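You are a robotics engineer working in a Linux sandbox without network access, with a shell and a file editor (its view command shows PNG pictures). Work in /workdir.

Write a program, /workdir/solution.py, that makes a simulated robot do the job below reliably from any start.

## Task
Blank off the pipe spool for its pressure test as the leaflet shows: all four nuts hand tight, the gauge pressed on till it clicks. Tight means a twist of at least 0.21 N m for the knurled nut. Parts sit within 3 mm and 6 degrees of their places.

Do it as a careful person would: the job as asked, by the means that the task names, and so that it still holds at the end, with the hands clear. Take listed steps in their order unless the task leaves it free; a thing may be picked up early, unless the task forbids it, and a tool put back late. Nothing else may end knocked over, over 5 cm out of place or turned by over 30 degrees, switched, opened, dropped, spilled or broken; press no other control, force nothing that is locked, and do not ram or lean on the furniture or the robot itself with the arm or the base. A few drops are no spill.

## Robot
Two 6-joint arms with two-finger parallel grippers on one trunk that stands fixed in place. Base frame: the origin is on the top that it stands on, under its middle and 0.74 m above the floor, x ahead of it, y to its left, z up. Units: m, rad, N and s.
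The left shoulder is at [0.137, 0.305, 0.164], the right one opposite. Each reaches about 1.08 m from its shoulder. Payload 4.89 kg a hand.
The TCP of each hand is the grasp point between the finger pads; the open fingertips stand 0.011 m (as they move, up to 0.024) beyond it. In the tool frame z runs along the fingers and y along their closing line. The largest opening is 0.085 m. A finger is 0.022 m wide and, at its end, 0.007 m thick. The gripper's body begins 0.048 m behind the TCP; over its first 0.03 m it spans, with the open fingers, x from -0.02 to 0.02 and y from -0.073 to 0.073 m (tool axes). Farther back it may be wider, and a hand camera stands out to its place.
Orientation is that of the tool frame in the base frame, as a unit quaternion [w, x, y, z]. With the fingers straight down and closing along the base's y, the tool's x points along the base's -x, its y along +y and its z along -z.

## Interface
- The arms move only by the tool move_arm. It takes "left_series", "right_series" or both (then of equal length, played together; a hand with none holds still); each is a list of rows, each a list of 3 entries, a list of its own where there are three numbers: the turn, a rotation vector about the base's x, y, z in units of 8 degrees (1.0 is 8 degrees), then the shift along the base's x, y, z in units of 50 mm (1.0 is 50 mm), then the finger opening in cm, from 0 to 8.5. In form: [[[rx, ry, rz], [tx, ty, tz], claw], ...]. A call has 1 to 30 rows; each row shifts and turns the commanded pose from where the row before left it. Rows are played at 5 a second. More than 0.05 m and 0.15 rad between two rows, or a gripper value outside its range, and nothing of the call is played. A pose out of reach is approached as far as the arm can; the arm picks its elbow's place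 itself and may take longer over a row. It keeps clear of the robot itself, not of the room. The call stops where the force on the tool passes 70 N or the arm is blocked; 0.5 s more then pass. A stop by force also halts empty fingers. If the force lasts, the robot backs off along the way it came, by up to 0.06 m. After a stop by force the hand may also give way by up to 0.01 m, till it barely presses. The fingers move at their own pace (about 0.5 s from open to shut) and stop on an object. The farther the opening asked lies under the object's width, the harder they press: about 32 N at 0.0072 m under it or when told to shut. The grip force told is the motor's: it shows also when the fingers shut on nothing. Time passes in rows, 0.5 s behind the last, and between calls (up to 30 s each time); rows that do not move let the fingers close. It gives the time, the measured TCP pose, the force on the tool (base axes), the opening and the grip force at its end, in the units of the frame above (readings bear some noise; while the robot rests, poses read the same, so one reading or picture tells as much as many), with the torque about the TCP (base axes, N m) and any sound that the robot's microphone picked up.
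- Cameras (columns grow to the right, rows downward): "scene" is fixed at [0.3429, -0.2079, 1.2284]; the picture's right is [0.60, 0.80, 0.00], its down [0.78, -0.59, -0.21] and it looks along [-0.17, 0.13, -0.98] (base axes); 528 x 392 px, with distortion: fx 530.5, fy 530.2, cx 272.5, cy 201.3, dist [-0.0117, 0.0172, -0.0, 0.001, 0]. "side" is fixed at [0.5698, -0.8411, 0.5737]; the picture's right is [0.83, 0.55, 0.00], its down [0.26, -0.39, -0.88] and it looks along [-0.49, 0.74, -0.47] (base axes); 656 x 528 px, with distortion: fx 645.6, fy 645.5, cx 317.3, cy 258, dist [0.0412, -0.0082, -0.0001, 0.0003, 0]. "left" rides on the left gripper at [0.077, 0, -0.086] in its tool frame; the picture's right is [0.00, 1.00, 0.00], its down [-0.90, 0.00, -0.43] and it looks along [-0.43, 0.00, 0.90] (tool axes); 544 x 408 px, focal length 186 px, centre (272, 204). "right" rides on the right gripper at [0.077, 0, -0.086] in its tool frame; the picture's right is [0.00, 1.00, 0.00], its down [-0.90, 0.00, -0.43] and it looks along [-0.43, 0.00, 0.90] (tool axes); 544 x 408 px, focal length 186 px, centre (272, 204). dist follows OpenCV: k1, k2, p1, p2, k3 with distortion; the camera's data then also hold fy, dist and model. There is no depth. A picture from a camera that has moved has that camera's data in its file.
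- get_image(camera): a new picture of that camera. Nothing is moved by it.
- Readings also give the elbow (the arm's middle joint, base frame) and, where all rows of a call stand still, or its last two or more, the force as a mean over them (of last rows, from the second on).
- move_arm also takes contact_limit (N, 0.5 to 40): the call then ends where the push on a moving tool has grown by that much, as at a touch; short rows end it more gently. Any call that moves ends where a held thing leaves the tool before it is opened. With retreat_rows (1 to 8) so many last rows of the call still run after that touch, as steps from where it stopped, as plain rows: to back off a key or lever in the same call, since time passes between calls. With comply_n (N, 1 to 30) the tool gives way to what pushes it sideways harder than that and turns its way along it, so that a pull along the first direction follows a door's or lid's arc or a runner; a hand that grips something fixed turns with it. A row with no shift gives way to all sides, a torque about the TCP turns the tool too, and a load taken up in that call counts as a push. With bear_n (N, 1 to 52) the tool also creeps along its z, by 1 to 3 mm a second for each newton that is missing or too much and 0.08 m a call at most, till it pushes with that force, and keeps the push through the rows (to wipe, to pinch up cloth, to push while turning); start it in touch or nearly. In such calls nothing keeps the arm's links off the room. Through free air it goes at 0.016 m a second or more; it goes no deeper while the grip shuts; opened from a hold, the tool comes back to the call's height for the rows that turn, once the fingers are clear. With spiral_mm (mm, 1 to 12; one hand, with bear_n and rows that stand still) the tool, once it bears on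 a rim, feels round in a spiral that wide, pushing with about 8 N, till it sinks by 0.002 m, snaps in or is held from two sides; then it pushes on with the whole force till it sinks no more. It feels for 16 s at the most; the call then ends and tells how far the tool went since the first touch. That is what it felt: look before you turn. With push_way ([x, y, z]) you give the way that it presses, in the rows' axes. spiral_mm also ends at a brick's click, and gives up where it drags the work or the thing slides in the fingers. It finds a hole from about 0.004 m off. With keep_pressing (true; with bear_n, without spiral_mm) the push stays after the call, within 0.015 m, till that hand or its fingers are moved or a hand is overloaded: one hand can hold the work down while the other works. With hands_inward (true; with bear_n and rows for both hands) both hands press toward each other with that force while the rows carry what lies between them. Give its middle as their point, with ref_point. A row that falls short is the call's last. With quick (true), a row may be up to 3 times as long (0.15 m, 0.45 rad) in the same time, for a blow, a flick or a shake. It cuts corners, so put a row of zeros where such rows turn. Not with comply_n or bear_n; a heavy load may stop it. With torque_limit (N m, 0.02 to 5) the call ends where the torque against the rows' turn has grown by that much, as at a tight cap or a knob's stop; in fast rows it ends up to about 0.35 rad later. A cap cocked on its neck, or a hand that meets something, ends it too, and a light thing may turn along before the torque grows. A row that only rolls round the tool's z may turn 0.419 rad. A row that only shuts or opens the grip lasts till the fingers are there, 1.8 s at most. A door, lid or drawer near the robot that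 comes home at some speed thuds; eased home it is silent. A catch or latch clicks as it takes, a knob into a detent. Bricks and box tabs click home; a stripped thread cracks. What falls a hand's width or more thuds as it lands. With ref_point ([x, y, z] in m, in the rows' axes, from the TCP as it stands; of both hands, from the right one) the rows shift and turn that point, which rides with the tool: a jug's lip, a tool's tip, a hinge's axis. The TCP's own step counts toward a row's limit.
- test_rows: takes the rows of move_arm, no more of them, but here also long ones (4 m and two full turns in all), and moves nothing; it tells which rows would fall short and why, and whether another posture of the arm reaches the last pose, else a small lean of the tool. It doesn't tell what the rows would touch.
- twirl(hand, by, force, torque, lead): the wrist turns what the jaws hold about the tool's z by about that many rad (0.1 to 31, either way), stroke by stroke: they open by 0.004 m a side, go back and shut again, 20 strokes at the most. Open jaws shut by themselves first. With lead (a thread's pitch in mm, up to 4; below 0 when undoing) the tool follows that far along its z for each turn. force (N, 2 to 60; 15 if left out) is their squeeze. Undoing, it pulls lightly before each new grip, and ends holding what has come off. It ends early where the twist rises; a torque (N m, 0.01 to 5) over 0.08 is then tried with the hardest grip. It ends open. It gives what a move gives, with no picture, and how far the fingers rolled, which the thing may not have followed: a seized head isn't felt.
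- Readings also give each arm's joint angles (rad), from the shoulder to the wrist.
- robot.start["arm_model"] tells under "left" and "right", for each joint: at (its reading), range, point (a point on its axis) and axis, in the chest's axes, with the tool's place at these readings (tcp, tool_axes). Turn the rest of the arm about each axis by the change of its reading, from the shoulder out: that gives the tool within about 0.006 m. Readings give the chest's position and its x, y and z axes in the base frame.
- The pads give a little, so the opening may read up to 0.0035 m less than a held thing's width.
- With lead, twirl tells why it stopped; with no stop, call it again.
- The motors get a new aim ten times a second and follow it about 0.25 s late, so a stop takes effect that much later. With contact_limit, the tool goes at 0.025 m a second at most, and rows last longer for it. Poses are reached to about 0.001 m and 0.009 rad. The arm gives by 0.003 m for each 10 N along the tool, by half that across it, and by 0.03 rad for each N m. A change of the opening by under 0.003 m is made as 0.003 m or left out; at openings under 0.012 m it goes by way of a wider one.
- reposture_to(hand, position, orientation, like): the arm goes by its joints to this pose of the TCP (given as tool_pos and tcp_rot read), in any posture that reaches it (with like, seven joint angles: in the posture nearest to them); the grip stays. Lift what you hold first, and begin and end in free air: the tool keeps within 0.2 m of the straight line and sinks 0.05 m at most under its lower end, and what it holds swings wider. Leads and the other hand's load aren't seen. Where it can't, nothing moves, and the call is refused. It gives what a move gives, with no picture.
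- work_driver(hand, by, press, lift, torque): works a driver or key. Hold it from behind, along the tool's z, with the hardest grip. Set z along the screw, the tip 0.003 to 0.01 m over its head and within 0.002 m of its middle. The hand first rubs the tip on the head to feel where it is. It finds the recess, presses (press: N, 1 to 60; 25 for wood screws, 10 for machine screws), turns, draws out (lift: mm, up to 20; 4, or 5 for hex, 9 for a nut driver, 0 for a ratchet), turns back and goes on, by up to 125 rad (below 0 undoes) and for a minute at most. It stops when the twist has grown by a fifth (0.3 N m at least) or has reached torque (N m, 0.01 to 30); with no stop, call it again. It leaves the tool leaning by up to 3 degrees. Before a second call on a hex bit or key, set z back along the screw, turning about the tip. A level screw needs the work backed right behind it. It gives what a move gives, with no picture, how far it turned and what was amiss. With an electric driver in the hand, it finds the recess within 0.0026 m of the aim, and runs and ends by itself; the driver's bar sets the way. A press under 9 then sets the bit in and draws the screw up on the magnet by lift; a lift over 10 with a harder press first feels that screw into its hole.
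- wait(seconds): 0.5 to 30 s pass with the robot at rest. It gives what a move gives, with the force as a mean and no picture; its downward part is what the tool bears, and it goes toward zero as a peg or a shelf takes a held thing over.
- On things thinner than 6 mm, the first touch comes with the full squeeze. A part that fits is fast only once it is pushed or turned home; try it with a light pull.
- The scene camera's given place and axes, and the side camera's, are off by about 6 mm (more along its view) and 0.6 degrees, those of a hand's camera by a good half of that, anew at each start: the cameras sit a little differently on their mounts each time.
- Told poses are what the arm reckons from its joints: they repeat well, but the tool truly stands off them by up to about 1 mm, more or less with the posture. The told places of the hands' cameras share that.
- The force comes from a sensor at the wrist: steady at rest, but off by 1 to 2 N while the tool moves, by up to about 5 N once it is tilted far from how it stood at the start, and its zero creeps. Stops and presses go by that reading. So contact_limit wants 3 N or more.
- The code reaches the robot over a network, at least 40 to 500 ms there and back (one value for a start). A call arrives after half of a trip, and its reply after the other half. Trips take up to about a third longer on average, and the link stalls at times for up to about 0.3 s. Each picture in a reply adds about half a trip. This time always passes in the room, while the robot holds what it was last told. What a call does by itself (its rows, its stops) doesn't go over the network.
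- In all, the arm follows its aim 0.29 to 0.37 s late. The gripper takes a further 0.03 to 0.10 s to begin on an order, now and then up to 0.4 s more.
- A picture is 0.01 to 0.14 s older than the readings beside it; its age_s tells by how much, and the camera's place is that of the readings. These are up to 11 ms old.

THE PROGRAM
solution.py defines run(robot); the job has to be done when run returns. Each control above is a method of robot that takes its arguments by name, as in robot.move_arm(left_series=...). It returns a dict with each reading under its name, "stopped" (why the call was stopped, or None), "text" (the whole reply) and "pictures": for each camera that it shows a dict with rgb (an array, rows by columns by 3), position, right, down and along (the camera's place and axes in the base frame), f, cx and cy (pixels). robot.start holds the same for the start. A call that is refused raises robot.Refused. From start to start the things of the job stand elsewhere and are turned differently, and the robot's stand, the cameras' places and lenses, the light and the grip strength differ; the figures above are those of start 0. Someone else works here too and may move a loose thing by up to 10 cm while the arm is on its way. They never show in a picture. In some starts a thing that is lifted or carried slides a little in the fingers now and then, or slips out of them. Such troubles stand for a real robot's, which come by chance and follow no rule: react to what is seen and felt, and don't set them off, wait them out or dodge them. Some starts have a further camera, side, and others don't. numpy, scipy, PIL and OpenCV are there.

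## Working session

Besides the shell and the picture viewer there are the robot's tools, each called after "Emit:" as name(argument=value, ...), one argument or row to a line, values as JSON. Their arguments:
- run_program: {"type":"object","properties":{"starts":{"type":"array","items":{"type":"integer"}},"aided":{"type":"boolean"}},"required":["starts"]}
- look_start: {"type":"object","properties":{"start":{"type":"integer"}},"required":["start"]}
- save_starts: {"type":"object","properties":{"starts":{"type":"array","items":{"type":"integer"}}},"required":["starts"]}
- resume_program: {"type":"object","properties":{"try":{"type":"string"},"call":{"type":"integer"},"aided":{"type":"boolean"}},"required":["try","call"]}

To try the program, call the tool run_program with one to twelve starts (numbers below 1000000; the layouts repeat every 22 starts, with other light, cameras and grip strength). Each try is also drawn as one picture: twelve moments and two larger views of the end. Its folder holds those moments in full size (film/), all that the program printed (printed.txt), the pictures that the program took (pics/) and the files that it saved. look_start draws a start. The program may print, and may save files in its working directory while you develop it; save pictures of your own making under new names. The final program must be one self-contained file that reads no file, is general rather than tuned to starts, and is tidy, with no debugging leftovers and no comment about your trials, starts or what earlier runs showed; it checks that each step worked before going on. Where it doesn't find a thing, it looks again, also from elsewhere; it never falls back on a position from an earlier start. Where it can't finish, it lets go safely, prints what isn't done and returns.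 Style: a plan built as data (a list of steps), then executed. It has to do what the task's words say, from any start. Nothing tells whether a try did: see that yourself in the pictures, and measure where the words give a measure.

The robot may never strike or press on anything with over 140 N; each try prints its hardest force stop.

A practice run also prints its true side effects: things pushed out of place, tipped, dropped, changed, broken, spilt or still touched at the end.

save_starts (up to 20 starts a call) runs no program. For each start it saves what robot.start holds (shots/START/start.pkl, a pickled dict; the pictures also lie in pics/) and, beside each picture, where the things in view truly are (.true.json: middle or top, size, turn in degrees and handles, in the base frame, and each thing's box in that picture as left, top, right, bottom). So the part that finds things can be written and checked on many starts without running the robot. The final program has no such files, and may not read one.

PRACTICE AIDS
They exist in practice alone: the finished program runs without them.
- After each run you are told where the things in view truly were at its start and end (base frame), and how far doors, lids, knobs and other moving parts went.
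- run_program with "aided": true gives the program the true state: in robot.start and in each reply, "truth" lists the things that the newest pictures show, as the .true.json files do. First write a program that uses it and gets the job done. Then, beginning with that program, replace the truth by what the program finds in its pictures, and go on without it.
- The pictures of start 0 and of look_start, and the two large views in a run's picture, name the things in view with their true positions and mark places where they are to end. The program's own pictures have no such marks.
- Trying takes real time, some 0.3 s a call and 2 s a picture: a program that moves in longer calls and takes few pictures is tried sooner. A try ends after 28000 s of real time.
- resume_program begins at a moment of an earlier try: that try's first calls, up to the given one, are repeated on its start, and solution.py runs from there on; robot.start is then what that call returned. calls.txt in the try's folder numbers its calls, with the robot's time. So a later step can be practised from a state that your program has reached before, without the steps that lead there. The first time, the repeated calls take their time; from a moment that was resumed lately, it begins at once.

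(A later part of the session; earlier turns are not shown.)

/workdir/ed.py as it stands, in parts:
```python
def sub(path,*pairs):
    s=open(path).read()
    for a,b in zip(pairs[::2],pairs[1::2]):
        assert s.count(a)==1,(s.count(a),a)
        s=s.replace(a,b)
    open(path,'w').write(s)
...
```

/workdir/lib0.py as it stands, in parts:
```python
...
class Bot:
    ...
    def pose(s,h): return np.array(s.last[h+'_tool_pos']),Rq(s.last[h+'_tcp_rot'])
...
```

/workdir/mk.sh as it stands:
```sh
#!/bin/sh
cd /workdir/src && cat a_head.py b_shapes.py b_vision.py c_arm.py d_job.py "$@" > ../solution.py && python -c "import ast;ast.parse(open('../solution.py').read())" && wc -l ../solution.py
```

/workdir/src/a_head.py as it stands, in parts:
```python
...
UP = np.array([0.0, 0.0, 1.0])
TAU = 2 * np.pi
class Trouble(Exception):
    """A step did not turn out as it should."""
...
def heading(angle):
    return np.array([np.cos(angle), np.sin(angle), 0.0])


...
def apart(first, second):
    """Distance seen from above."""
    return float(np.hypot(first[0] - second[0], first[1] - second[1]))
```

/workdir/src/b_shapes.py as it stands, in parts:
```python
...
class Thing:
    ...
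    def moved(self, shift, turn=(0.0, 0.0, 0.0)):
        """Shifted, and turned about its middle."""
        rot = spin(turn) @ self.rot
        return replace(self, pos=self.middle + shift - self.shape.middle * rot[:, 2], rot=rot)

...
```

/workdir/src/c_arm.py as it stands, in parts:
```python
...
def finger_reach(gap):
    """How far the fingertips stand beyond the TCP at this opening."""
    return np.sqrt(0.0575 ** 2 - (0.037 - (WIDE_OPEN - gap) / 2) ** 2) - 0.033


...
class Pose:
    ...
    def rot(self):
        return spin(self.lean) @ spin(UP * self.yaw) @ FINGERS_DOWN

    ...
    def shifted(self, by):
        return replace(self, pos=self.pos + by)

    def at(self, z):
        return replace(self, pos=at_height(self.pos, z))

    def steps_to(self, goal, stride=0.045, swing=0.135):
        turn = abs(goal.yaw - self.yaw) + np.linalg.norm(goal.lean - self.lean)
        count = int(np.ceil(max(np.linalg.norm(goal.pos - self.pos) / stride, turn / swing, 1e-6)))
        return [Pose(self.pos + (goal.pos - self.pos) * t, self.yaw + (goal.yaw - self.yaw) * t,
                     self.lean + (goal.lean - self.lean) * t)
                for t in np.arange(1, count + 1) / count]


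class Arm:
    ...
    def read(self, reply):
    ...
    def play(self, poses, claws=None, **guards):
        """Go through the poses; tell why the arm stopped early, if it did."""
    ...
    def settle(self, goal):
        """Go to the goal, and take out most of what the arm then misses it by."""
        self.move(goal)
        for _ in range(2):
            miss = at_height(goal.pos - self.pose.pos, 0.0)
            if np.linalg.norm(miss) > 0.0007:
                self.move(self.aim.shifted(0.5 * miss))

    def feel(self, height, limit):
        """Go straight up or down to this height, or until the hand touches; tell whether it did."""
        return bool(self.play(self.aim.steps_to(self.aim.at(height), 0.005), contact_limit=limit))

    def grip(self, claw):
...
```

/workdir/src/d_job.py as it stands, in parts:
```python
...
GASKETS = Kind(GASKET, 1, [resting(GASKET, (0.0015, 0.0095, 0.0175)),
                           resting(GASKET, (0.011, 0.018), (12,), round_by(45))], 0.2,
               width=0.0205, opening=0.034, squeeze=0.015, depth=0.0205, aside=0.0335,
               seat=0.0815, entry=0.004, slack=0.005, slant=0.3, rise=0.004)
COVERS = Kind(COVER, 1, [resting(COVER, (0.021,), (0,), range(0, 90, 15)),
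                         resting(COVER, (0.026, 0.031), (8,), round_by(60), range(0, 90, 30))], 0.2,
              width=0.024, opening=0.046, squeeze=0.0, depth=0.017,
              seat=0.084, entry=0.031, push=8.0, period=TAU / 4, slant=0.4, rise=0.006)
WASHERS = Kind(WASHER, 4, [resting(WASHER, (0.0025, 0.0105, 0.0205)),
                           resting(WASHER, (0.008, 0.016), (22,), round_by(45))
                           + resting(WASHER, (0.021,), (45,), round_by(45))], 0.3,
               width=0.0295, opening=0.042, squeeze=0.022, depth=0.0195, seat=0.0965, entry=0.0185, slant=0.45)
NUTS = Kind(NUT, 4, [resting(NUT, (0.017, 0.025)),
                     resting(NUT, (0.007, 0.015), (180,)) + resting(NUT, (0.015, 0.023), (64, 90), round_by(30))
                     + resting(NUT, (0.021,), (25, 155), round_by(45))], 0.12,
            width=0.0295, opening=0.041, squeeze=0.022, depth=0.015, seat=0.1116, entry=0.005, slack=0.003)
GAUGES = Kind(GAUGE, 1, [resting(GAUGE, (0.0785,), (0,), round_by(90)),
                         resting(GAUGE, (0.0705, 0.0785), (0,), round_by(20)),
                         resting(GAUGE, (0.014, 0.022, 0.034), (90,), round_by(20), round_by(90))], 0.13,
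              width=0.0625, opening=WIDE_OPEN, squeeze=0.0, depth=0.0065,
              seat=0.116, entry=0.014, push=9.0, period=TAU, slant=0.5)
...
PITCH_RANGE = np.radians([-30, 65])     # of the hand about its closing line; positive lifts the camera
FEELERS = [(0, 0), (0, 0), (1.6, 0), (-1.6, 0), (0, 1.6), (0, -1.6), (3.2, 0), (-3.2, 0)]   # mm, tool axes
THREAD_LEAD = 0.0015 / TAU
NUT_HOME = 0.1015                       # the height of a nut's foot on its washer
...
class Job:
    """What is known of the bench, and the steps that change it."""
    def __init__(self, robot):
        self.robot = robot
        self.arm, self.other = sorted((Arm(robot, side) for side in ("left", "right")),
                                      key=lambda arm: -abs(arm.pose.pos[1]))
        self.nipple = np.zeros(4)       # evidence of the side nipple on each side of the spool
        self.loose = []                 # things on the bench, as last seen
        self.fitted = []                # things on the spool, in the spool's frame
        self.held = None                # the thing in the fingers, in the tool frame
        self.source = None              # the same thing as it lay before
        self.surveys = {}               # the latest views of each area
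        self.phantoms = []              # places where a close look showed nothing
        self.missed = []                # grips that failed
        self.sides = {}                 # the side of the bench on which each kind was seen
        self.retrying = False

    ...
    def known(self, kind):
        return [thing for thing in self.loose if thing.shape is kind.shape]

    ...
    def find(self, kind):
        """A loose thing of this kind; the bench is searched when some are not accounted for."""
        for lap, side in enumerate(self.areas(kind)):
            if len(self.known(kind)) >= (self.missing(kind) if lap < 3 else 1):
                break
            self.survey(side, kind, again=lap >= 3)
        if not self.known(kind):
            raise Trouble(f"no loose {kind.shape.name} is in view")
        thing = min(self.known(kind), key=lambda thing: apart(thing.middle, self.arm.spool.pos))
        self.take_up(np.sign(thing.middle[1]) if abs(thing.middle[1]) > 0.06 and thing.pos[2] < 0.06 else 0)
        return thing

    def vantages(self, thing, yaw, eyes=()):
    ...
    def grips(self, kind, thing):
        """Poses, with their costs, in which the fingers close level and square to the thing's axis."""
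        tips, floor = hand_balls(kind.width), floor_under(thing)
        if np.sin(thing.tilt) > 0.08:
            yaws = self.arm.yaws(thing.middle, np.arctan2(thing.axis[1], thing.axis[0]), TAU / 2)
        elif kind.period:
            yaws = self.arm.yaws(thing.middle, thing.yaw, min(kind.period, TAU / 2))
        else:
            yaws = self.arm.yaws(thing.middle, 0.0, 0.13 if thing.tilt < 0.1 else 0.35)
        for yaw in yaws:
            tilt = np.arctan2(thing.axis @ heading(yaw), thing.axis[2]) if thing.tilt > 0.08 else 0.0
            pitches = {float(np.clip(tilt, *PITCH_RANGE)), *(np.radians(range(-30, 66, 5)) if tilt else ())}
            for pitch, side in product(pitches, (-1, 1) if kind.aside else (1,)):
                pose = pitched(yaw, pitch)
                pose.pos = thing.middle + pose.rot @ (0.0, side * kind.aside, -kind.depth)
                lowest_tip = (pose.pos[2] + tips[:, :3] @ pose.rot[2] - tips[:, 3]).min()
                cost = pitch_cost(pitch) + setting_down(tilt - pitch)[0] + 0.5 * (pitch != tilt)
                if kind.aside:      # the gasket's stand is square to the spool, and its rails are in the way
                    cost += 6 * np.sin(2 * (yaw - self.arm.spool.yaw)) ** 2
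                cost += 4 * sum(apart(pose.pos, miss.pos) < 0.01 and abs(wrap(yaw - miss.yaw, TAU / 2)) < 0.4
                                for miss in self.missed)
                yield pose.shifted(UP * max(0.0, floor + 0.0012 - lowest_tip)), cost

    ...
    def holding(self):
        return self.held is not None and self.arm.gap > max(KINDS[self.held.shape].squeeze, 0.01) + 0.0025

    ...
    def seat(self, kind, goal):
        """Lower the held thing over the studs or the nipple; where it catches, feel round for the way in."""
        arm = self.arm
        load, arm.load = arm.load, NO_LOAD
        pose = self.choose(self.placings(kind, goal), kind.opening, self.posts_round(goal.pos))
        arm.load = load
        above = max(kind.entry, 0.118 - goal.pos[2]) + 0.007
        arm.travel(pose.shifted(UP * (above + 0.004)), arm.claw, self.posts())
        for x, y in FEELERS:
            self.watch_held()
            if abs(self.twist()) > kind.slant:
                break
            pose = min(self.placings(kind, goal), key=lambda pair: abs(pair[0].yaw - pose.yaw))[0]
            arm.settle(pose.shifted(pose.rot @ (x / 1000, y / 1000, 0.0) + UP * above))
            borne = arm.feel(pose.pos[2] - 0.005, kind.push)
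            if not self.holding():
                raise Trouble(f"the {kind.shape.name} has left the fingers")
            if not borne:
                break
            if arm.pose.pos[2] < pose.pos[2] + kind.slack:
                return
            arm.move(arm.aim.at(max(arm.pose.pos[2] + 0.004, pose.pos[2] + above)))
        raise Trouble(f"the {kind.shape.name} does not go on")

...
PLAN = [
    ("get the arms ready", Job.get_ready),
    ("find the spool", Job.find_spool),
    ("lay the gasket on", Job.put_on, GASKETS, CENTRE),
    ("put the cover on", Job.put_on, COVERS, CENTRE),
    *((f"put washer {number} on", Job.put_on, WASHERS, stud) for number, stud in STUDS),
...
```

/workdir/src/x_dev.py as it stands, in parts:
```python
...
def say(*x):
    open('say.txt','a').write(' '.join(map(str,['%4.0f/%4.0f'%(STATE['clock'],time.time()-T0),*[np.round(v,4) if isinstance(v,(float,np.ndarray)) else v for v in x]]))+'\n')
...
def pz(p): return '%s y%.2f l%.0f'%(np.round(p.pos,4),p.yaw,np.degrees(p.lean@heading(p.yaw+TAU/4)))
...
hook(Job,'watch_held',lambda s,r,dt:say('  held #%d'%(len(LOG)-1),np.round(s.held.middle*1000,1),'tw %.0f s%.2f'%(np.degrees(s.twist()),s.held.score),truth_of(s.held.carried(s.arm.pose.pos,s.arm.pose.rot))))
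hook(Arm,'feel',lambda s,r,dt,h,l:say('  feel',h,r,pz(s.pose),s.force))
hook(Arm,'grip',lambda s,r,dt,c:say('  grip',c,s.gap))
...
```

```bash
cd /workdir && cat src/b_vision.py; cat lab.py ed.py
```

```text
# ---------------------------------------------------------------- seeing

HAND_ROW = 305          # below this row of a picture there is only the hand
EDGE_FLOOR = 0.05       # weaker edges fade out
LENS_SPREAD = np.array([0.004] * 3 + [0.006] * 3)
TILE = 0.08
NO_SHIFT = np.zeros((1, 3))


def ramp(value, low, high):
    return np.clip((value - low) / (high - low), 0, 1)


def sample(image, pixels, zoom=1):
    """The image at these pixels; zero outside it."""
    grid = ((pixels + 0.5) * zoom - 0.5).astype(np.float32).reshape(-1, *pixels.shape[-2:])
    values = cv2.remap(image, grid, None, cv2.INTER_LINEAR) if grid.size else np.zeros(0)
    return values.reshape(pixels.shape[:-1] + image.shape[2:])


def doubled(normals):
    x, y = normals.T
    return np.stack([x * x - y * y, 2 * x * y], axis=1)


def lattice(low, high, step):
    xs, ys = (np.arange(a, b + step / 2, step) for a, b in zip(low[:2], high[:2]))
    return np.array([(x, y, 0.0) for x in xs for y in ys])


def freedom(*sizes):
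    """Likely shifts along, and turns about, the base's axes."""
    return np.diag(sizes)[np.array(sizes) > 0]


class View:
    """A hand camera's picture, as maps of edges and of colours."""

    def __init__(self, picture, lens, hand):
        self.told_eye = np.array(picture["position"], float)
        self.told_axes = np.array([picture[name] for name in ("right", "down", "along")], float)
        self.focal, self.centre = picture["f"], np.array([picture["cx"], picture["cy"]]) - 0.5
        self.correct(lens)
        rgb = np.asarray(picture["rgb"][:HAND_ROW], np.float32) + 4
        self.edges, self.ridges = self.edge_maps(rgb)
        self.colours = self.colour_maps(rgb)
        self.screen = np.full(rgb.shape[:2], 2.0, np.float32)      # the depth of what stands in the way
        for centre, radius in zip(hand[:, :3], hand[:, 3]):
            if self.depth(centre) > 0.045:
                self.cover(centre + (radius + 0.001) * Tube(0, 0, 1).ring(1, 0, 0.5)[0] @ self.axes)

    def correct(self, lens):
        """Allow for the camera sitting shifted and turned on its mount."""
        self.eye = self.told_eye + lens[:3] @ self.told_axes
        self.axes = spin(lens[3:]) @ self.told_axes

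    def cover(self, points):
        shade = np.full_like(self.screen, 2.0)
        cv2.fillConvexPoly(shade, cv2.convexHull(self.project(points).round().astype(np.int32)),
                           float(self.depth(points).mean()))
        self.screen = np.minimum(self.screen, shade)

    def behind(self, things):
        """The same view, knowing that these things hide what lies behind them."""
        view = copy(self)
        for thing in things:
            for tube in thing.shape.tubes:
                points = thing.world(tube.hull(0.001))
                if tube.low < tube.high and view.depth(points).min() > 0.02:
                    view.cover(points)
        return view

    @staticmethod
    def edge_maps(rgb):
        """Edge energy by doubled direction: as it is, and relative to the strongest edge near by."""
        fine = cv2.resize(np.sqrt(rgb / np.median(rgb)), None, fx=2, fy=2, interpolation=cv2.INTER_CUBIC)
        fine = cv2.GaussianBlur(fine, (0, 0), 1.0)
        dx, dy = (cv2.Sobel(fine, -1, *order, scale=0.25) for order in ((1, 0), (0, 1)))
        xx, yy, xy = (np.einsum("ijk,ijk->ij", a, b) for a, b in ((dx, dx), (dy, dy), (dx, dy)))
        edges = np.dstack([xx - yy, 2 * xy])
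        return edges, edges / (cv2.dilate(xx + yy, np.ones((5, 5))) + EDGE_FLOOR ** 2)[..., None]

    @staticmethod
    def colour_maps(rgb):
        """How well each pixel fits each tint, with the grey bench as the measure."""
        pixels = rgb[::4, ::4].reshape(-1, 3)
        plain = pixels[(pixels.min(1) > 0.7 * pixels.max(1)) & (pixels.sum(1) > np.median(pixels.sum(1)))]
        balanced = cv2.GaussianBlur(rgb, (0, 0), 0.7) / np.median(plain if len(plain) > 99 else pixels, axis=0)
        r, g, b = np.moveaxis(balanced, 2, 0)
        top, least = np.maximum(np.maximum(r, g), b), np.minimum(np.minimum(r, g), b)
        grey = ramp(least / top, 0.65, 0.82)
        return [grey, ramp(b / r, 0.6, 0.48) * ramp(g / r, 0.48, 0.58), ramp(np.maximum(g, b) / r, 0.62, 0.48),
                ramp(g / np.maximum(r, b), 1.1, 1.25), ramp(top, 0.8, 0.45), grey * ramp(least, 0.4, 0.65)]

    def depth(self, points):
        return (points - self.eye) @ self.axes[2]

    def project(self, points):
        local = (points - self.eye) @ self.axes.T
        return self.centre + self.focal * local[..., :2] / np.maximum(local[..., 2:], 0.01)

    def locate(self, points, shifts=NO_SHIFT):
        """The pixels of the points for each shift, and whether nothing stands before them."""
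        local = (((points - self.eye) @ self.axes.T).astype(np.float32)
                 + (shifts @ self.axes.T).astype(np.float32)[:, None])
        pixels = self.centre.astype(np.float32) + self.focal * local[..., :2] / np.maximum(local[..., 2:], 0.01)
        return pixels, sample(self.screen, pixels) > np.maximum(local[..., 2], 0.01)

    def outline(self, thing):
        """The outline that the thing turns to the camera: points in its own frame, and normals."""
        points, tangents = thing.shape.outline(thing.local(self.eye))
        along = self.project(thing.world(points + 1e-4 * tangents)) - self.project(thing.world(points))
        return points, along[:, ::-1] * [1, -1] / (np.linalg.norm(along, axis=1)[:, None] + 1e-12)

    def evidence(self, thing, shifts):
        """For each shift: support and weight of the edges in four directions, and of each tint."""
        points, normals = self.outline(thing)
        some = slice(None, None, 1 if len(shifts) == 1 else len(points) // 70 + 1)
        pixels, free = self.locate(thing.world(points[some]), shifts)
        ways = doubled(normals[some])
        fits = np.einsum("spk,pk->sp", sample(self.ridges, pixels, 2), ways.astype(np.float32))
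        shares = (1 + np.hstack([ways, -ways])) / len(ways)
        skin, tints = thing.shape.facing(thing.local(self.eye))
        some = slice(None, None, 1 if len(shifts) == 1 else len(skin) // 40 + 1)
        pixels, clear = self.locate(thing.world(skin[some]), shifts)
        kinds = tints[some, None] == np.unique(thing.shape.tints)
        tinted = np.zeros(clear.shape)
        for tint in set(tints[some]):
            tinted[:, tints[some] == tint] = sample(self.colours[tint], pixels[:, tints[some] == tint])
        return (fits * free) @ shares, free @ shares, (tinted * clear) @ kinds, clear @ (1.0 * kinds)

    def match(self, thing, reach):
        """Outline points with the nearest good edge of each: points, pixels, normals, weights."""
        points, normals = self.outline(thing)
        (pixels,), (free,) = self.locate(thing.world(points))
        steps = np.arange(-reach - 0.5, reach + 0.6, 0.5)
        energy = (sample(self.edges, pixels[:, None] + steps[:, None] * normals[:, None], 2)
                  * doubled(normals)[:, None]).sum(-1)
        strength = np.sqrt(np.maximum(energy, 0))
        before, here, after = strength[:, :-2], strength[:, 1:-1], strength[:, 2:]
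        worth = (here > before) * (here >= after) * here / (here + EDGE_FLOOR)
        best = np.arange(len(points)), (worth * np.exp(-(steps[1:-1] / reach) ** 2)).argmax(1)
        bend = np.minimum(before[best] - 2 * here[best] + after[best], -1e-9)
        offsets = steps[1:-1][best[1]] + np.clip(0.25 * (before[best] - after[best]) / bend, -0.3, 0.3)
        return points, pixels + offsets[:, None] * normals, normals, worth[best] ** 2 * free


def rate(thing, views, shifts=NO_SHIFT):
    """How well the pictures bear the thing out, from 0 to 1, for each shift of it."""
    edges, in_view, colours, bare = (sum(terms) for terms in zip(*(view.evidence(thing, shifts) for view in views)))
    edge = edges / (in_view + 0.05)
    colour = ((colours + 0.5) / (bare + 1)).prod(1) ** (1 / bare.shape[1])
    return (0.75 * edge.min(1) + 0.25 * edge.mean(1)) * colour * ramp(in_view.mean(1) / len(views), 0.1, 0.45)


def descend(posed, views, matches, guess, reach):
    """A few robust Gauss-Newton steps; each unknown is counted in units of its likely size."""
    def misses(amounts):
        thing = posed(amounts)
        return np.concatenate([((view.project(thing.world(points)) - pixels) * normals).sum(1)
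                               for view, (points, pixels, normals, _) in zip(views, matches)])

    weights = np.concatenate([match[3] for match in matches])
    for _ in range(3):
        miss = misses(guess)
        slope = np.array([(misses(guess + step) - miss) / 1e-3 for step in 1e-3 * np.eye(len(guess))])
        pull = slope * weights / (1 + (miss / (0.25 * reach)) ** 2)
        guess = guess - np.linalg.solve(pull @ slope.T + np.eye(len(guess)), pull @ miss + guess)
    return guess


def fit(thing, views, ways, reaches=(3.0, 2.0, 1.5, 1.5)):
    """Lay the thing's outline on the edges.  Each row of ways is a likely shift and turn."""
    def posed(amounts):
        change = amounts @ ways
        return thing.moved(change[:3], change[3:])

    guess = np.zeros(len(ways))
    for reach in reaches:
        guess = descend(posed, views, [view.match(posed(guess), reach) for view in views], guess, reach)
    return replace(posed(guess), score=float(rate(posed(guess), views)[0]))


def search(rests, views, low, high, tries=20):
    """The things that the views show between these corners, best first, starting from these poses."""
    peaks = []
    counts = np.ceil((high - low)[:2] / TILE)
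    size = (high - low)[:2] / counts
    shifts = lattice(-size / 2, size / 2, 0.002)
    for tile in lattice((0.5, 0.5), counts - 0.5, 1.0):
        for rest in rests:
            thing = rest.moved(low + np.append(tile[:2] * size, 0.0))
            scores = rate(thing, views, shifts).reshape(len(np.unique(shifts[:, 0])), -1)
            for index in np.flatnonzero((scores == maximum_filter(scores, 11)) & (scores > 0.04)):
                peaks.append((scores.flat[index], thing, shifts[index]))
    tried = []
    for _, thing, shift in sorted(peaks, key=lambda peak: -peak[0]):
        if sum(apart(thing.middle + shift, other.middle) < 0.012 for other in tried) < 4 + len(rests) // 8:
            tried.append(thing.moved(shift))
        if len(tried) == tries:
            break
    return distinct(sorted((settled(thing, views) for thing in tried), key=lambda thing: -thing.score))


def distinct(things):
    """Of things that stand in each other's place, only the first."""
    kept = []
    for thing in things:
        if all(apart(thing.middle, other.middle) > max(0.015, thing.shape.radius) for other in kept):
            kept.append(thing)
    return kept


def settled(thing, views):
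    """The best pose near this one; it keeps its height and tilt unless the pictures clearly say otherwise."""
    firm = fit(thing, views, freedom(0.003, 0.003, 0.0003, 0, 0, 0.1))
    loose = fit(thing, views, freedom(0.003, 0.003, 0.004, 0.15, 0.15, 0.1))
    return max(firm, replace(loose, score=0.88 * loose.score), key=lambda one: one.score)


def spun(thing, views):
    """The thing, turned about its axis to where its holes fit best."""
    turned = [thing.moved(0.0, thing.axis * angle) for angle in np.radians(range(-45, 45, 3))]
    return fit(max(turned, key=lambda one: rate(one, views)[0]), views,
               freedom(0.001, 0.001, 0.0003, 0.003, 0.003, 0.05), (2.0, 1.5))


def nudged(thing, view, span=0.012):
    """The thing where this one picture shows it, if that is near by."""
    shifts = lattice((-span, -span), (span, span), 0.001)
    return fit(thing.moved(shifts[rate(thing, [view], shifts).argmax()]), [view],
               freedom(0.003, 0.003, 0.004, 0.01, 0.01, 0.03))


def calibrate(spool, views):
    """From several views of the spool: how the camera sits on its mount, and the spool's place."""
    def posed(amounts):
        for view in views:
            view.correct(amounts[:6] * LENS_SPREAD)
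        return spool.moved(np.append(0.01 * amounts[6:8], 0.0), UP * 0.05 * amounts[8])

    guess = np.zeros(9)
    seen = [nudged(posed(guess), view) for view in views]
    for reach in (9.0, 4.0, 2.0, 1.5):
        guess = descend(posed, views, [view.match(thing, 1.5) for view, thing in zip(views, seen)], guess, reach)
        seen = [posed(guess)] * len(views)
    return guess[:6] * LENS_SPREAD, replace(seen[0], score=float(rate(seen[0], views)[0]))


def resting(shape, heights, tilts=(0,), turns=(0,), twists=(0,)):
    """Poses at the origin: the middle at each height, tilted (degrees) toward each turn, twisted before."""
    poses = []
    for height, tilt, twist in product(heights, tilts, twists):
        for turn in turns if tilt % 180 or twist == twists[0] else ():
            rot = Rotation.from_euler("zyz", [twist, tilt, turn], degrees=True).as_matrix()
            poses.append(Thing(shape, UP * height - shape.middle * rot[:, 2], rot))
    return poses


def in_fingers(thing, view, tool):
    """The held thing as the picture shows it: slid across the pads, or swung between them too."""
    def best(turns, depths, sizes):
        shifts = np.array([a * x + b * z for a in np.arange(-0.009, 0.0091, 0.0006) for b in depths])
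        swung = [thing.moved(spin(turn) @ lever - lever, turn) for turn in np.radians(turns) @ tool.rot.T]
        scores = np.array([rate(one, [view], shifts) for one in swung])
        ways = np.kron(np.eye(2), tool.rot.T) * np.array(sizes)[:, None]
        return max((fit(swung[k].moved(shifts[scores[k].argmax()]), [view], ways, (2.0, 1.5, 1.2))
                    for k in np.argsort(-scores.max(1))[:3]), key=lambda one: one.score)

    x, y, z = tool.rot.T
    lever = y * (y @ (thing.middle - tool.pos))
    firm = best([(0, 0, 0)], [0.0], [0.0015, 0.0008, 0.0004, 0.012, 0.012, 0.02])
    if thing.shape.radius < 0.02:
        loose, margin = best([(0, twist, 0) for twist in range(-20, 21, 4)], [0.0],
                             [0.002, 0.0007, 0.0002, 0.02, 0.05, 0.03]), 1.7
    else:
        droops = (-20, -10, 0, 10, 20) if np.linalg.norm(lever) > 0.02 else (0,)
        loose, margin = best([(droop, twist, 0) for droop in droops for twist in range(-55, 56, 5)],
                             [0.0, 0.004, 0.008], [0.002, 0.001, 0.002, 0.04, 0.05, 0.03]), 1.35
    if loose.score > margin * firm.score:
        return loose
    slide, ray = firm.middle - thing.middle, firm.middle - view.eye
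    if abs(slide @ x) > 0.003 and thing.shape.radius < 0.02:      # one picture can't tell this from sinking
        return firm.moved(-ray * (slide @ x) / (ray @ x))
    return firm.moved(-0.5 * slide) if np.linalg.norm(slide) < 0.002 else firm


def side_nipple(spool, view):
    """For each side of the spool: how plainly a brass nipple shows there."""
    def brass(points, quarter):
        (pixels,), (free,) = view.locate(spool.world(np.array(points) @ spin(UP * quarter * TAU / 4).T))
        return (sample(view.colours[BRASS], pixels) * free).max()

    on = [(x, 0.0, 0.038) for x in (0.057, 0.060, 0.063, 0.066)]
    off = [(0.066, -0.013, 0.038), (0.066, 0.013, 0.038), (0.078, 0.0, 0.038)]
    return np.array([max(0.0, brass(on, quarter) - brass(off, quarter)) ** 2 for quarter in range(4)])
import sys; sys.path.insert(0,'/workdir')
exec(''.join(open('/workdir/src/'+f).read() for f in ('a_head.py','b_shapes.py','b_vision.py','c_arm.py','d_job.py')))
from data import *
from montage import montage
import pickle, time
DROPS=['018_start%d'%s for s in (22,23,24,25,27,29,31,33,35,36,40,42)]
def mkview(l,lens=np.zeros(6)):
    b=hand_balls(l['gap']); b[:,:3]=l['pos']+b[:,:3]@l['rot'].T
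    v=View(l['cam'],lens,b); v.l=l; return v
def spool_of(run):
    s=int(run.split('start')[1])%22
    return np.array((.1,-.08,0) if s in (0,7,16,19) else (.15,-.08,0) if s in (2,3,4,6,14) else (.15,.08,0))
def draw(v,things,z=4,half=None,others=(),col=(0,255,0)):
    im=cv2.resize(v.l['cam']['rgb'][:,:,::-1],None,fx=z,fy=z,interpolation=cv2.INTER_CUBIC)
    for t in things:
        p,n=v.outline(t); (px,),(ok,)=v.locate(t.world(p))
        for u,o in zip(px,ok): cv2.circle(im,tuple(int(round(((a+.5)*z-.5)*4)) for a in u),4,col if o else (255,0,0),-1,cv2.LINE_AA,2)
    if half:
        c=v.project(things[0].middle); im=cv2.getRectSubPix(im,(2*half*z,2*half*z),tuple(float(round((a+.5)*z)) +.5 for a in c))
    return im
def save(ims,cols,labels=None,out='v/a.png'): cv2.imwrite('/workdir/'+out,montage(ims,cols,labels))
def free(*s): return np.diag(s)[np.array(s)>0]
np.set_printoptions(precision=2,suppress=True,linewidth=200)
import os
LENS=pickle.load(open('/workdir/lens.pkl','rb')) if os.path.exists('/workdir/lens.pkl') else {}
def cview(l): return mkview(l,LENS[l['run'],l['side']])
CEN={'gasket':.0015,'cover':.023,'washer':.0025,'nut':.012,'gauge':.051}
SH={'gasket':GASKET,'cover':COVER,'washer':WASHER,'nut':NUT,'gauge':GAUGE}
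def true_things(l,name):
    return [t for t in l['truth'] if name in t['name']]
def from_truth(t,name):
    y=np.radians(t['yaw'])-(np.pi/2 if name=='gauge' else 0)
    return Thing(SH[name],np.array(t['centre'])-UP*CEN[name],spin(UP*y))
def rimstats(samples):
    from collections import defaultdict
    D=defaultdict(list)
    for v,t in samples:
        m=v.match(t,2.0); P,PX,N,W=m; r=((PX-v.project(t.world(P)))*N).sum(1)
        px=v.project(t.world(P))
        for i,tb in enumerate(t.shape.tubes):
            q=(P-tb.foot)@tb.axes.T; rad=np.hypot(q[:,0],q[:,1]); rd=(q*[1,1,0]/(rad[:,None]+1e-9))@tb.axes
            jr=((v.project(t.world(P+1e-3*rd))-px)*N).sum(1); jz=((v.project(t.world(P+1e-3*tb.axes[2]))-px)*N).sum(1)
            for R in {tb.outer,tb.inner}-{0}:
                on=abs(rad-R)<1e-6
                for nm,sel in (('z=%.4f'%tb.low,abs(q[:,2]-tb.low)<1e-6),('z=%.4f'%tb.high,abs(q[:,2]-tb.high)<1e-6),('limb %.4f'%tb.low,(q[:,2]>tb.low+1e-6)&(q[:,2]<tb.high-1e-6))):
                    k=on&sel
                    if k.any(): D['R=%.4f %s'%(R,nm)].append(np.c_[jr[k],jz[k],r[k],W[k]])
    for k,a in sorted(D.items()):
        a=np.concatenate(a); w=a[:,3]; x=np.zeros(2)
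        for _ in range(8):
            ww=w/(1+((a[:,2]-a[:,:2]@x)/.4)**2); x=np.linalg.solve((a[:,:2].T*ww)@a[:,:2]+1e-3*ww.sum()*np.eye(2)+1e-9*np.eye(2),(a[:,:2].T*ww)@a[:,2])
        print('  %-26s n/view %5.1f  w %.2f  dR %+.2f dz %+.2f  mad %.2f px'%(k,len(a)/len(samples),w.mean(),*x,np.median(abs(a[:,2]-a[:,:2]@x)[w>0.05])))
OFF=pickle.load(open('/workdir/off.pkl','rb')) if os.path.exists('/workdir/off.pkl') else {}
def logs(run):
    L=pickle.load(open(f'/workdir/runs/{run}/log.pkl','rb'))
    fs=[f for f in glob.glob(f'/workdir/runs/{run}/pics/*.png') if not f.split('/')[-1].startswith('000_')]
    fs.sort(key=lambda f:int(f.split('/')[-1].split('_')[0]))
    for l,f in zip(L,fs): l['file']=f; l['run']=run
    return L[:len(fs)]
def lv(l):
    if 'rgb' not in l['cam']:
        l['cam']['rgb']=cv2.imread(l['file'])[:,:,::-1].copy(); assert int(l['cam']['rgb'].astype(int).sum())==l['sum']
    return mkview(l,l['lens'])
def sub(path,*pairs):
    s=open(path).read()
    for a,b in zip(pairs[::2],pairs[1::2]):
        assert s.count(a)==1,(s.count(a),a)
        s=s.replace(a,b)
    open(path,'w').write(s)
def between(path,a,b,new):
    s=open(path).read(); i=s.index(a); j=s.index(b,i) if b else len(s)
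    open(path,'w').write(s[:i]+new+s[j:])
```

```bash
cd /workdir && cp -r src src_022 && cat > e1.py <<'EOF'
from ed import *
sub('src/c_arm.py',
'''        return bool(self.play(self.aim.steps_to(self.aim.at(height), 0.005), contact_limit=limit))
''','''        return bool(self.play(self.aim.steps_to(self.aim.at(height), stride), contact_limit=limit))

    def wiggle(self, near, far):
        """Bear down lightly and circle outward, so that a hole finds its pin; then let it sink."""
        centre = self.aim
        circle = [centre.shifted(radius * heading(step * TAU / 8))
                  for step, radius in enumerate(np.linspace(near, far, 28))]
        self.play([*circle, centre, centre], bear_n=3.0, push_way=[0, 0, -1])
        self.aim = self.pose
        self.play([self.aim] * 11, bear_n=4.0, push_way=[0, 0, -1], comply_n=1.5)
        self.aim = self.pose
''',
'def feel(self, height, limit):','def feel(self, height, limit, stride=0.005):')
sub('src/d_job.py',
'''FEELERS = [(0, 0), (0, 0), (1.6, 0), (-1.6, 0), (0, 1.6), (0, -1.6), (3.2, 0), (-3.2, 0)]   # mm, tool axes
''','''FEELERS = (-0.0004, -0.0004, -0.003, 0.0025)    # where a part is offered, along the tool's x
WIGGLES = ((0.0005, 0.0018), (0.002, 0.0032))
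''',
'''        for x, y in FEELERS:
''','''        for offset in FEELERS:
''',
'''            arm.settle(pose.shifted(pose.rot @ (x / 1000, y / 1000, 0.0) + UP * above))
            borne = arm.feel(pose.pos[2] - 0.005, kind.push)
            if not self.holding():
                raise Trouble(f"the {kind.shape.name} has left the fingers")
            if not borne:
                break
            if arm.pose.pos[2] < pose.pos[2] + kind.slack:
                return
''','''            home = max(pose.pos[2], goal.pos[2] + finger_reach(kind.width)) + kind.slack
            arm.settle(pose.shifted(offset * pose.rot[:, 0] + UP * above))
            borne = arm.feel(pose.pos[2] - 0.005, kind.push, 0.0025)
            for radii in WIGGLES:
                if self.holding() and arm.pose.pos[2] > home:
                    arm.wiggle(*radii)
            if not self.holding():
                raise Trouble(f"the {kind.shape.name} has left the fingers")
            if not borne:
                break
            if arm.pose.pos[2] < home:
                return
''',
'seat=0.0965, entry=0.0185, slant=0.45)','seat=0.0965, entry=0.0185,\n               slack=0.009, push=3.5, slant=0.45)',
'''            pitches = {float(np.clip(tilt, *PITCH_RANGE)), *(np.radians(range(-30, 66, 5)) if tilt else ())}
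''','''            pitches = {float(np.clip(tilt, *PITCH_RANGE)), *np.radians(range(-30, 66, 5) if tilt else (-24, -12, 12))}
''',
'''+ 0.5 * (pitch != tilt)
''','''+ (0.5 if tilt else 6) * (pitch != tilt)
''',
'''        thing = min(self.known(kind), key=lambda thing: apart(thing.middle, self.arm.spool.pos))
''','''        thing = min(self.known(kind), key=lambda thing: apart(thing.middle, self.arm.spool.pos)
                    + sum(apart(thing.middle, place) < 0.01 for place in self.tried))
        self.tried.append(thing.middle)
''',
'''        self.missed = []                # grips that failed
''','''        self.tried = []                 # places from which a thing was to be taken
        self.missed = []                # grips that were tried
''')
sub('src/x_dev.py',"lambda s,r,dt,h,l:say('  feel',h,r,pz(s.pose),s.force))","lambda s,r,dt,h,*l:say('  feel',h,r,pz(s.pose),s.force))\nhook(Arm,'wiggle',lambda s,r,dt,*l:say('  wiggle',l,pz(s.pose),s.force))")
EOF
python e1.py && python - <<'EOF'
exec(open('/workdir/lab.py').read())
for k in (GASKETS,COVERS,WASHERS,NUTS,GAUGES):
    print(k.shape.name, 'tcp',k.seat+k.shape.middle+k.depth,'tips',k.seat+finger_reach(k.width), finger_reach(k.width))
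EOF
grep -A14 -m1 "put the cover on" runs/022_start5/say.txt | cut -c1-170
```

```text
gasket tcp 0.10350000000000001 tips 0.10580346848141045 0.02430346848141044
cover tcp 0.12200000000000001 tips 0.10813142742834281 0.024131427428342803
washer tcp 0.11850000000000001 tips 0.1202511013108997 0.023751101310899685
nut tcp 0.1436 tips 0.1353511013108997 0.023751101310899685
gauge tcp 0.193 tips 0.1344119392748416 0.018411939274841603
 108/ 138 put the cover on
 129/ 163   scan #15 2.0s cover(0.0230 0.2888 0.0214 t0 y-5 s0.49)
 129/ 163   close cover(0.0230 0.2888 0.0216 t0 y-5 s0.50) err [-1.  -0.2  0.6] true tilt 0 yaw -95.0
 141/ 171   feel 0.0386 False [0.0232 0.2884 0.0386] y1.48 l0 [-0.2  0.4  0.1]
 143/ 173   grip 0.0 0.0239
 148/ 181   held #16 [-0.1  0.3 17.2] tw -0 s0.45 err [-0.1 -1.   0.7] true tilt 0 yaw -90.0
 152/ 188   feel 0.1172 True [0.1497 0.0794 0.1228] y1.57 l-0 [-0.6  0.7 -2.6]
 154/ 189   grip 0.046 0.0464
 157/ 193   shows #17 True cover(0.1492 0.0797 0.1055 t0 y-0 s0.43) err [-0.7 -0.1  0. ] true tilt 0 yaw -90.0
 157/ 193 put washer 1 on
 214/ 249   calib [-2.3937 -0.6899 -5.804   1.6541 -2.9686  0.0458] spool(0.1494 0.0810 0.0960 t0 y0 s0.44)
 231/ 271   scan #25 5.5s gauge(0.1975 -0.1494 0.0786 t0 y179 s0.22) nut(0.1468 -0.2218 0.0250 t0 y-0 s0.34) nut(0.1308 -0.0931 0.0250 t0 y0 s0.32) nut(0.1326 -0.2724 0.0
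 254/ 295   scan #28 1.3s washer(0.0721 -0.0865 0.0205 t0 y0 s0.58)
 254/ 295   close washer(0.0721 -0.0865 0.0205 t0 y0 s0.58) err [-0.9  0.5 -0.5] true tilt 0 yaw -90.0
 260/ 300   feel 0.04 False [ 0.0721 -0.0865  0.04  ] y-3.90 l-0 [ 0.2 -0.3  0.2]
```

```bash
cd /workdir && cat > src/x_bias.py <<'EOF'

_seat=Job.seat
RNG=np.random.default_rng()
def seat(s,kind,goal):
    d=0.002*heading(RNG.uniform(0,TAU)); say('  bias',d)
    return _seat(s,kind,goal.moved(d))
Job.seat=seat
PLAN[:]=[p for p in PLAN if not p[0].startswith(('run nut','tighten'))]
EOF
./mk.sh x_dev.py x_bias.py
```

```text
1528 ../solution.py
```

Emit:
run_program(
  starts=[20,21,3],
  aided=true,
)

```text
start 20: the program ran to its end; ended at 2521 s after 1157 calls; force stops 0; side effects: none; picture: runs/025_start20/film.png
truly, at the start (base frame, m): fibre gasket middle [0.215, 0.293, 0.018], turned -97.0 degrees; test cover middle [0.028, 0.191, 0.023], turned -73.0 degrees; thick washer middle [0.073, -0.087, 0.021], turned -90.0 degrees; thick washer middle [0.073, -0.149, 0.021], turned -90.0 degrees; thick washer middle [0.073, -0.211, 0.021], turned -90.0 degrees; thick washer middle [0.073, -0.273, 0.021], turned -90.0 degrees; knurled nut middle [0.127, -0.097, 0.02], turned -87.0 degrees; knurled nut middle [0.147, -0.146, 0.02], turned -93.0 degrees; knurled nut middle [0.19, -0.229, 0.02], turned -72.0 degrees; knurled nut middle [0.122, -0.243, 0.02], turned -87.0 degrees; pressure gauge middle [0.199, -0.15, 0.059], turned -90.0 degrees; leaflet middle [0.43, 0.178, 0.133], turned -85.0 degrees
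truly, at the end (base frame, m): fibre gasket middle [0.15, 0.078, 0.083], turned -98.0 degrees; test cover middle [0.151, 0.081, 0.107], turned -90.0 degrees; thick washer middle [0.186, 0.116, 0.099], turned -7.0 degrees; thick washer middle [0.115, 0.045, 0.099], turned 84.0 degrees; thick washer middle [0.115, 0.114, 0.099], turned -89.0 degrees; thick washer middle [0.185, 0.045, 0.099], turned -171.0 degrees; knurled nut middle [0.185, 0.115, 0.123], turned -141.0 degrees; knurled nut middle [0.131, 0.063, 0.111], turned -41.0 degrees; knurled nut middle [0.115, 0.115, 0.123], turned 38.0 degrees; knurled nut middle [0.131, 0.097, 0.111], turned -121.0 degrees; pressure gauge middle [0.199, -0.15, 0.059], turned -90.0 degrees; leaflet middle [0.43, 0.178, 0.133], turned -85.0 degrees
put nut 2 on: the nut is not seen in its place
put nut 2 on: the nut is not where it was
put nut 2 on: the nut is not where it was
put nut 2 on: the nut is not seen in its place
put nut 3 on: the nut is not seen in its place
put nut 3 on: the hand met something on its way down to the nut
put nut 3 on: the hand met something on its way down to the nut
put nut 4 on: the hand met something on its way down to the nut
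put nut 4 on: the hand met something on its way down to the nut
put nut 4 on: the hand met something on its way down to the nut
put nut 4 on: the hand met something on its way down to the nut
put nut 4 on: the hand met something on its way down to the nut
put nut 4 on: the hand met something on its way down to the nut
put nut 4 on: the hand met something on its way down to the nut
Not done: put nut 4 on; see which way the gauge is to face; set the gauge on; press the gauge home

start 21: the program ran to its end; ended at 1140 s after 639 calls; force stops 0; side effects: none; picture: runs/025_start21/film.png
truly, at the start (base frame, m): fibre gasket middle [0.215, 0.29, 0.018], turned -90.0 degrees; test cover middle [0.032, 0.21, 0.023], turned -65.0 degrees; thick washer middle [0.073, -0.087, 0.021], turned -90.0 degrees; thick washer middle [0.073, -0.149, 0.021], turned -90.0 degrees; thick washer middle [0.073, -0.211, 0.021], turned -90.0 degrees; thick washer middle [0.073, -0.273, 0.021], turned -90.0 degrees; knurled nut middle [0.144, -0.092, 0.02], turned -92.0 degrees; knurled nut middle [0.136, -0.161, 0.02], turned -109.0 degrees; knurled nut middle [0.175, -0.22, 0.02], turned -107.0 degrees; knurled nut middle [0.123, -0.258, 0.02], turned -80.0 degrees; pressure gauge middle [0.199, -0.15, 0.059], turned -90.0 degrees; leaflet middle [0.436, -0.053, 0.133], turned -72.0 degrees
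truly, at the end (base frame, m): fibre gasket middle [0.152, 0.079, 0.083], turned -90.0 degrees; test cover middle [0.15, 0.081, 0.107], turned 0.0 degrees; thick washer middle [0.185, 0.116, 0.099], turned 55.0 degrees; thick washer middle [0.114, 0.045, 0.099], turned 91.0 degrees; thick washer middle [0.114, 0.115, 0.099], turned -172.0 degrees; thick washer middle [0.185, 0.045, 0.099], turned -133.0 degrees; knurled nut middle [0.185, 0.115, 0.123], turned -148.0 degrees; knurled nut middle [0.115, 0.045, 0.123], turned -62.0 degrees; knurled nut middle [0.115, 0.115, 0.123], turned 150.0 degrees; knurled nut middle [0.185, 0.045, 0.123], turned 137.0 degrees; pressure gauge middle [0.15, 0.081, 0.165], turned -88.0 degrees; leaflet middle [0.436, -0.053, 0.133], turned -72.0 degrees
put washer 4 on: the washer does not go on
put washer 4 on: the washer does not go on
Done.

start 3: the program ran to its end; ended at 1173 s after 711 calls; force stops 0; side effects: none; picture: runs/025_start3/film.png
truly, at the start (base frame, m): fibre gasket middle [0.085, -0.29, 0.018], turned 90.0 degrees; test cover middle [0.281, -0.211, 0.023], turned 83.0 degrees; thick washer middle [0.227, 0.087, 0.021], turned 90.0 degrees; thick washer middle [0.205, 0.152, 0.016], turned 90.0 degrees; thick washer middle [0.227, 0.211, 0.021], turned 90.0 degrees; thick washer middle [0.2, 0.27, 0.011], turned 97.0 degrees; knurled nut middle [0.154, 0.095, 0.02], turned 101.0 degrees; knurled nut middle [0.151, 0.163, 0.02], turned 95.0 degrees; knurled nut middle [0.113, 0.255, 0.02], turned 72.0 degrees; knurled nut middle [0.164, 0.221, 0.02], turned 95.0 degrees; pressure gauge middle [0.101, 0.15, 0.059], turned 90.0 degrees
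truly, at the end (base frame, m): fibre gasket middle [0.15, -0.079, 0.083], turned 90.0 degrees; test cover middle [0.149, -0.079, 0.107], turned 90.0 degrees; thick washer middle [0.185, -0.044, 0.099], turned -2.0 degrees; thick washer middle [0.114, -0.115, 0.099], turned -41.0 degrees; thick washer middle [0.115, -0.044, 0.099], turned 15.0 degrees; thick washer middle [0.185, -0.115, 0.099], turned -135.0 degrees; knurled nut middle [0.16, -0.048, 0.111], turned 142.0 degrees; knurled nut middle [0.185, -0.045, 0.123], turned 104.0 degrees; knurled nut middle [0.115, -0.045, 0.123], turned 14.0 degrees; knurled nut middle [0.115, -0.115, 0.123], turned 137.0 degrees; pressure gauge middle [0.101, 0.15, 0.059], turned 90.0 degrees; leaflet middle [-0.194, -0.141, 0.133], turned 79.0 degrees
put nut 1 on: the nut is not seen in its place
put nut 2 on: there is no room for the hand
put nut 2 on: the nut is not where it was
put nut 4 on: there is no room for the hand
put nut 4 on: there is no room for the hand
put nut 4 on: there is no room for the hand
put nut 4 on: there is no room for the hand
put nut 4 on: there is no room for the hand
put nut 4 on: there is no room for the hand
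put nut 4 on: there is no room for the hand
Not done: put nut 4 on; see which way the gauge is to face; set the gauge on; press the gauge home
```

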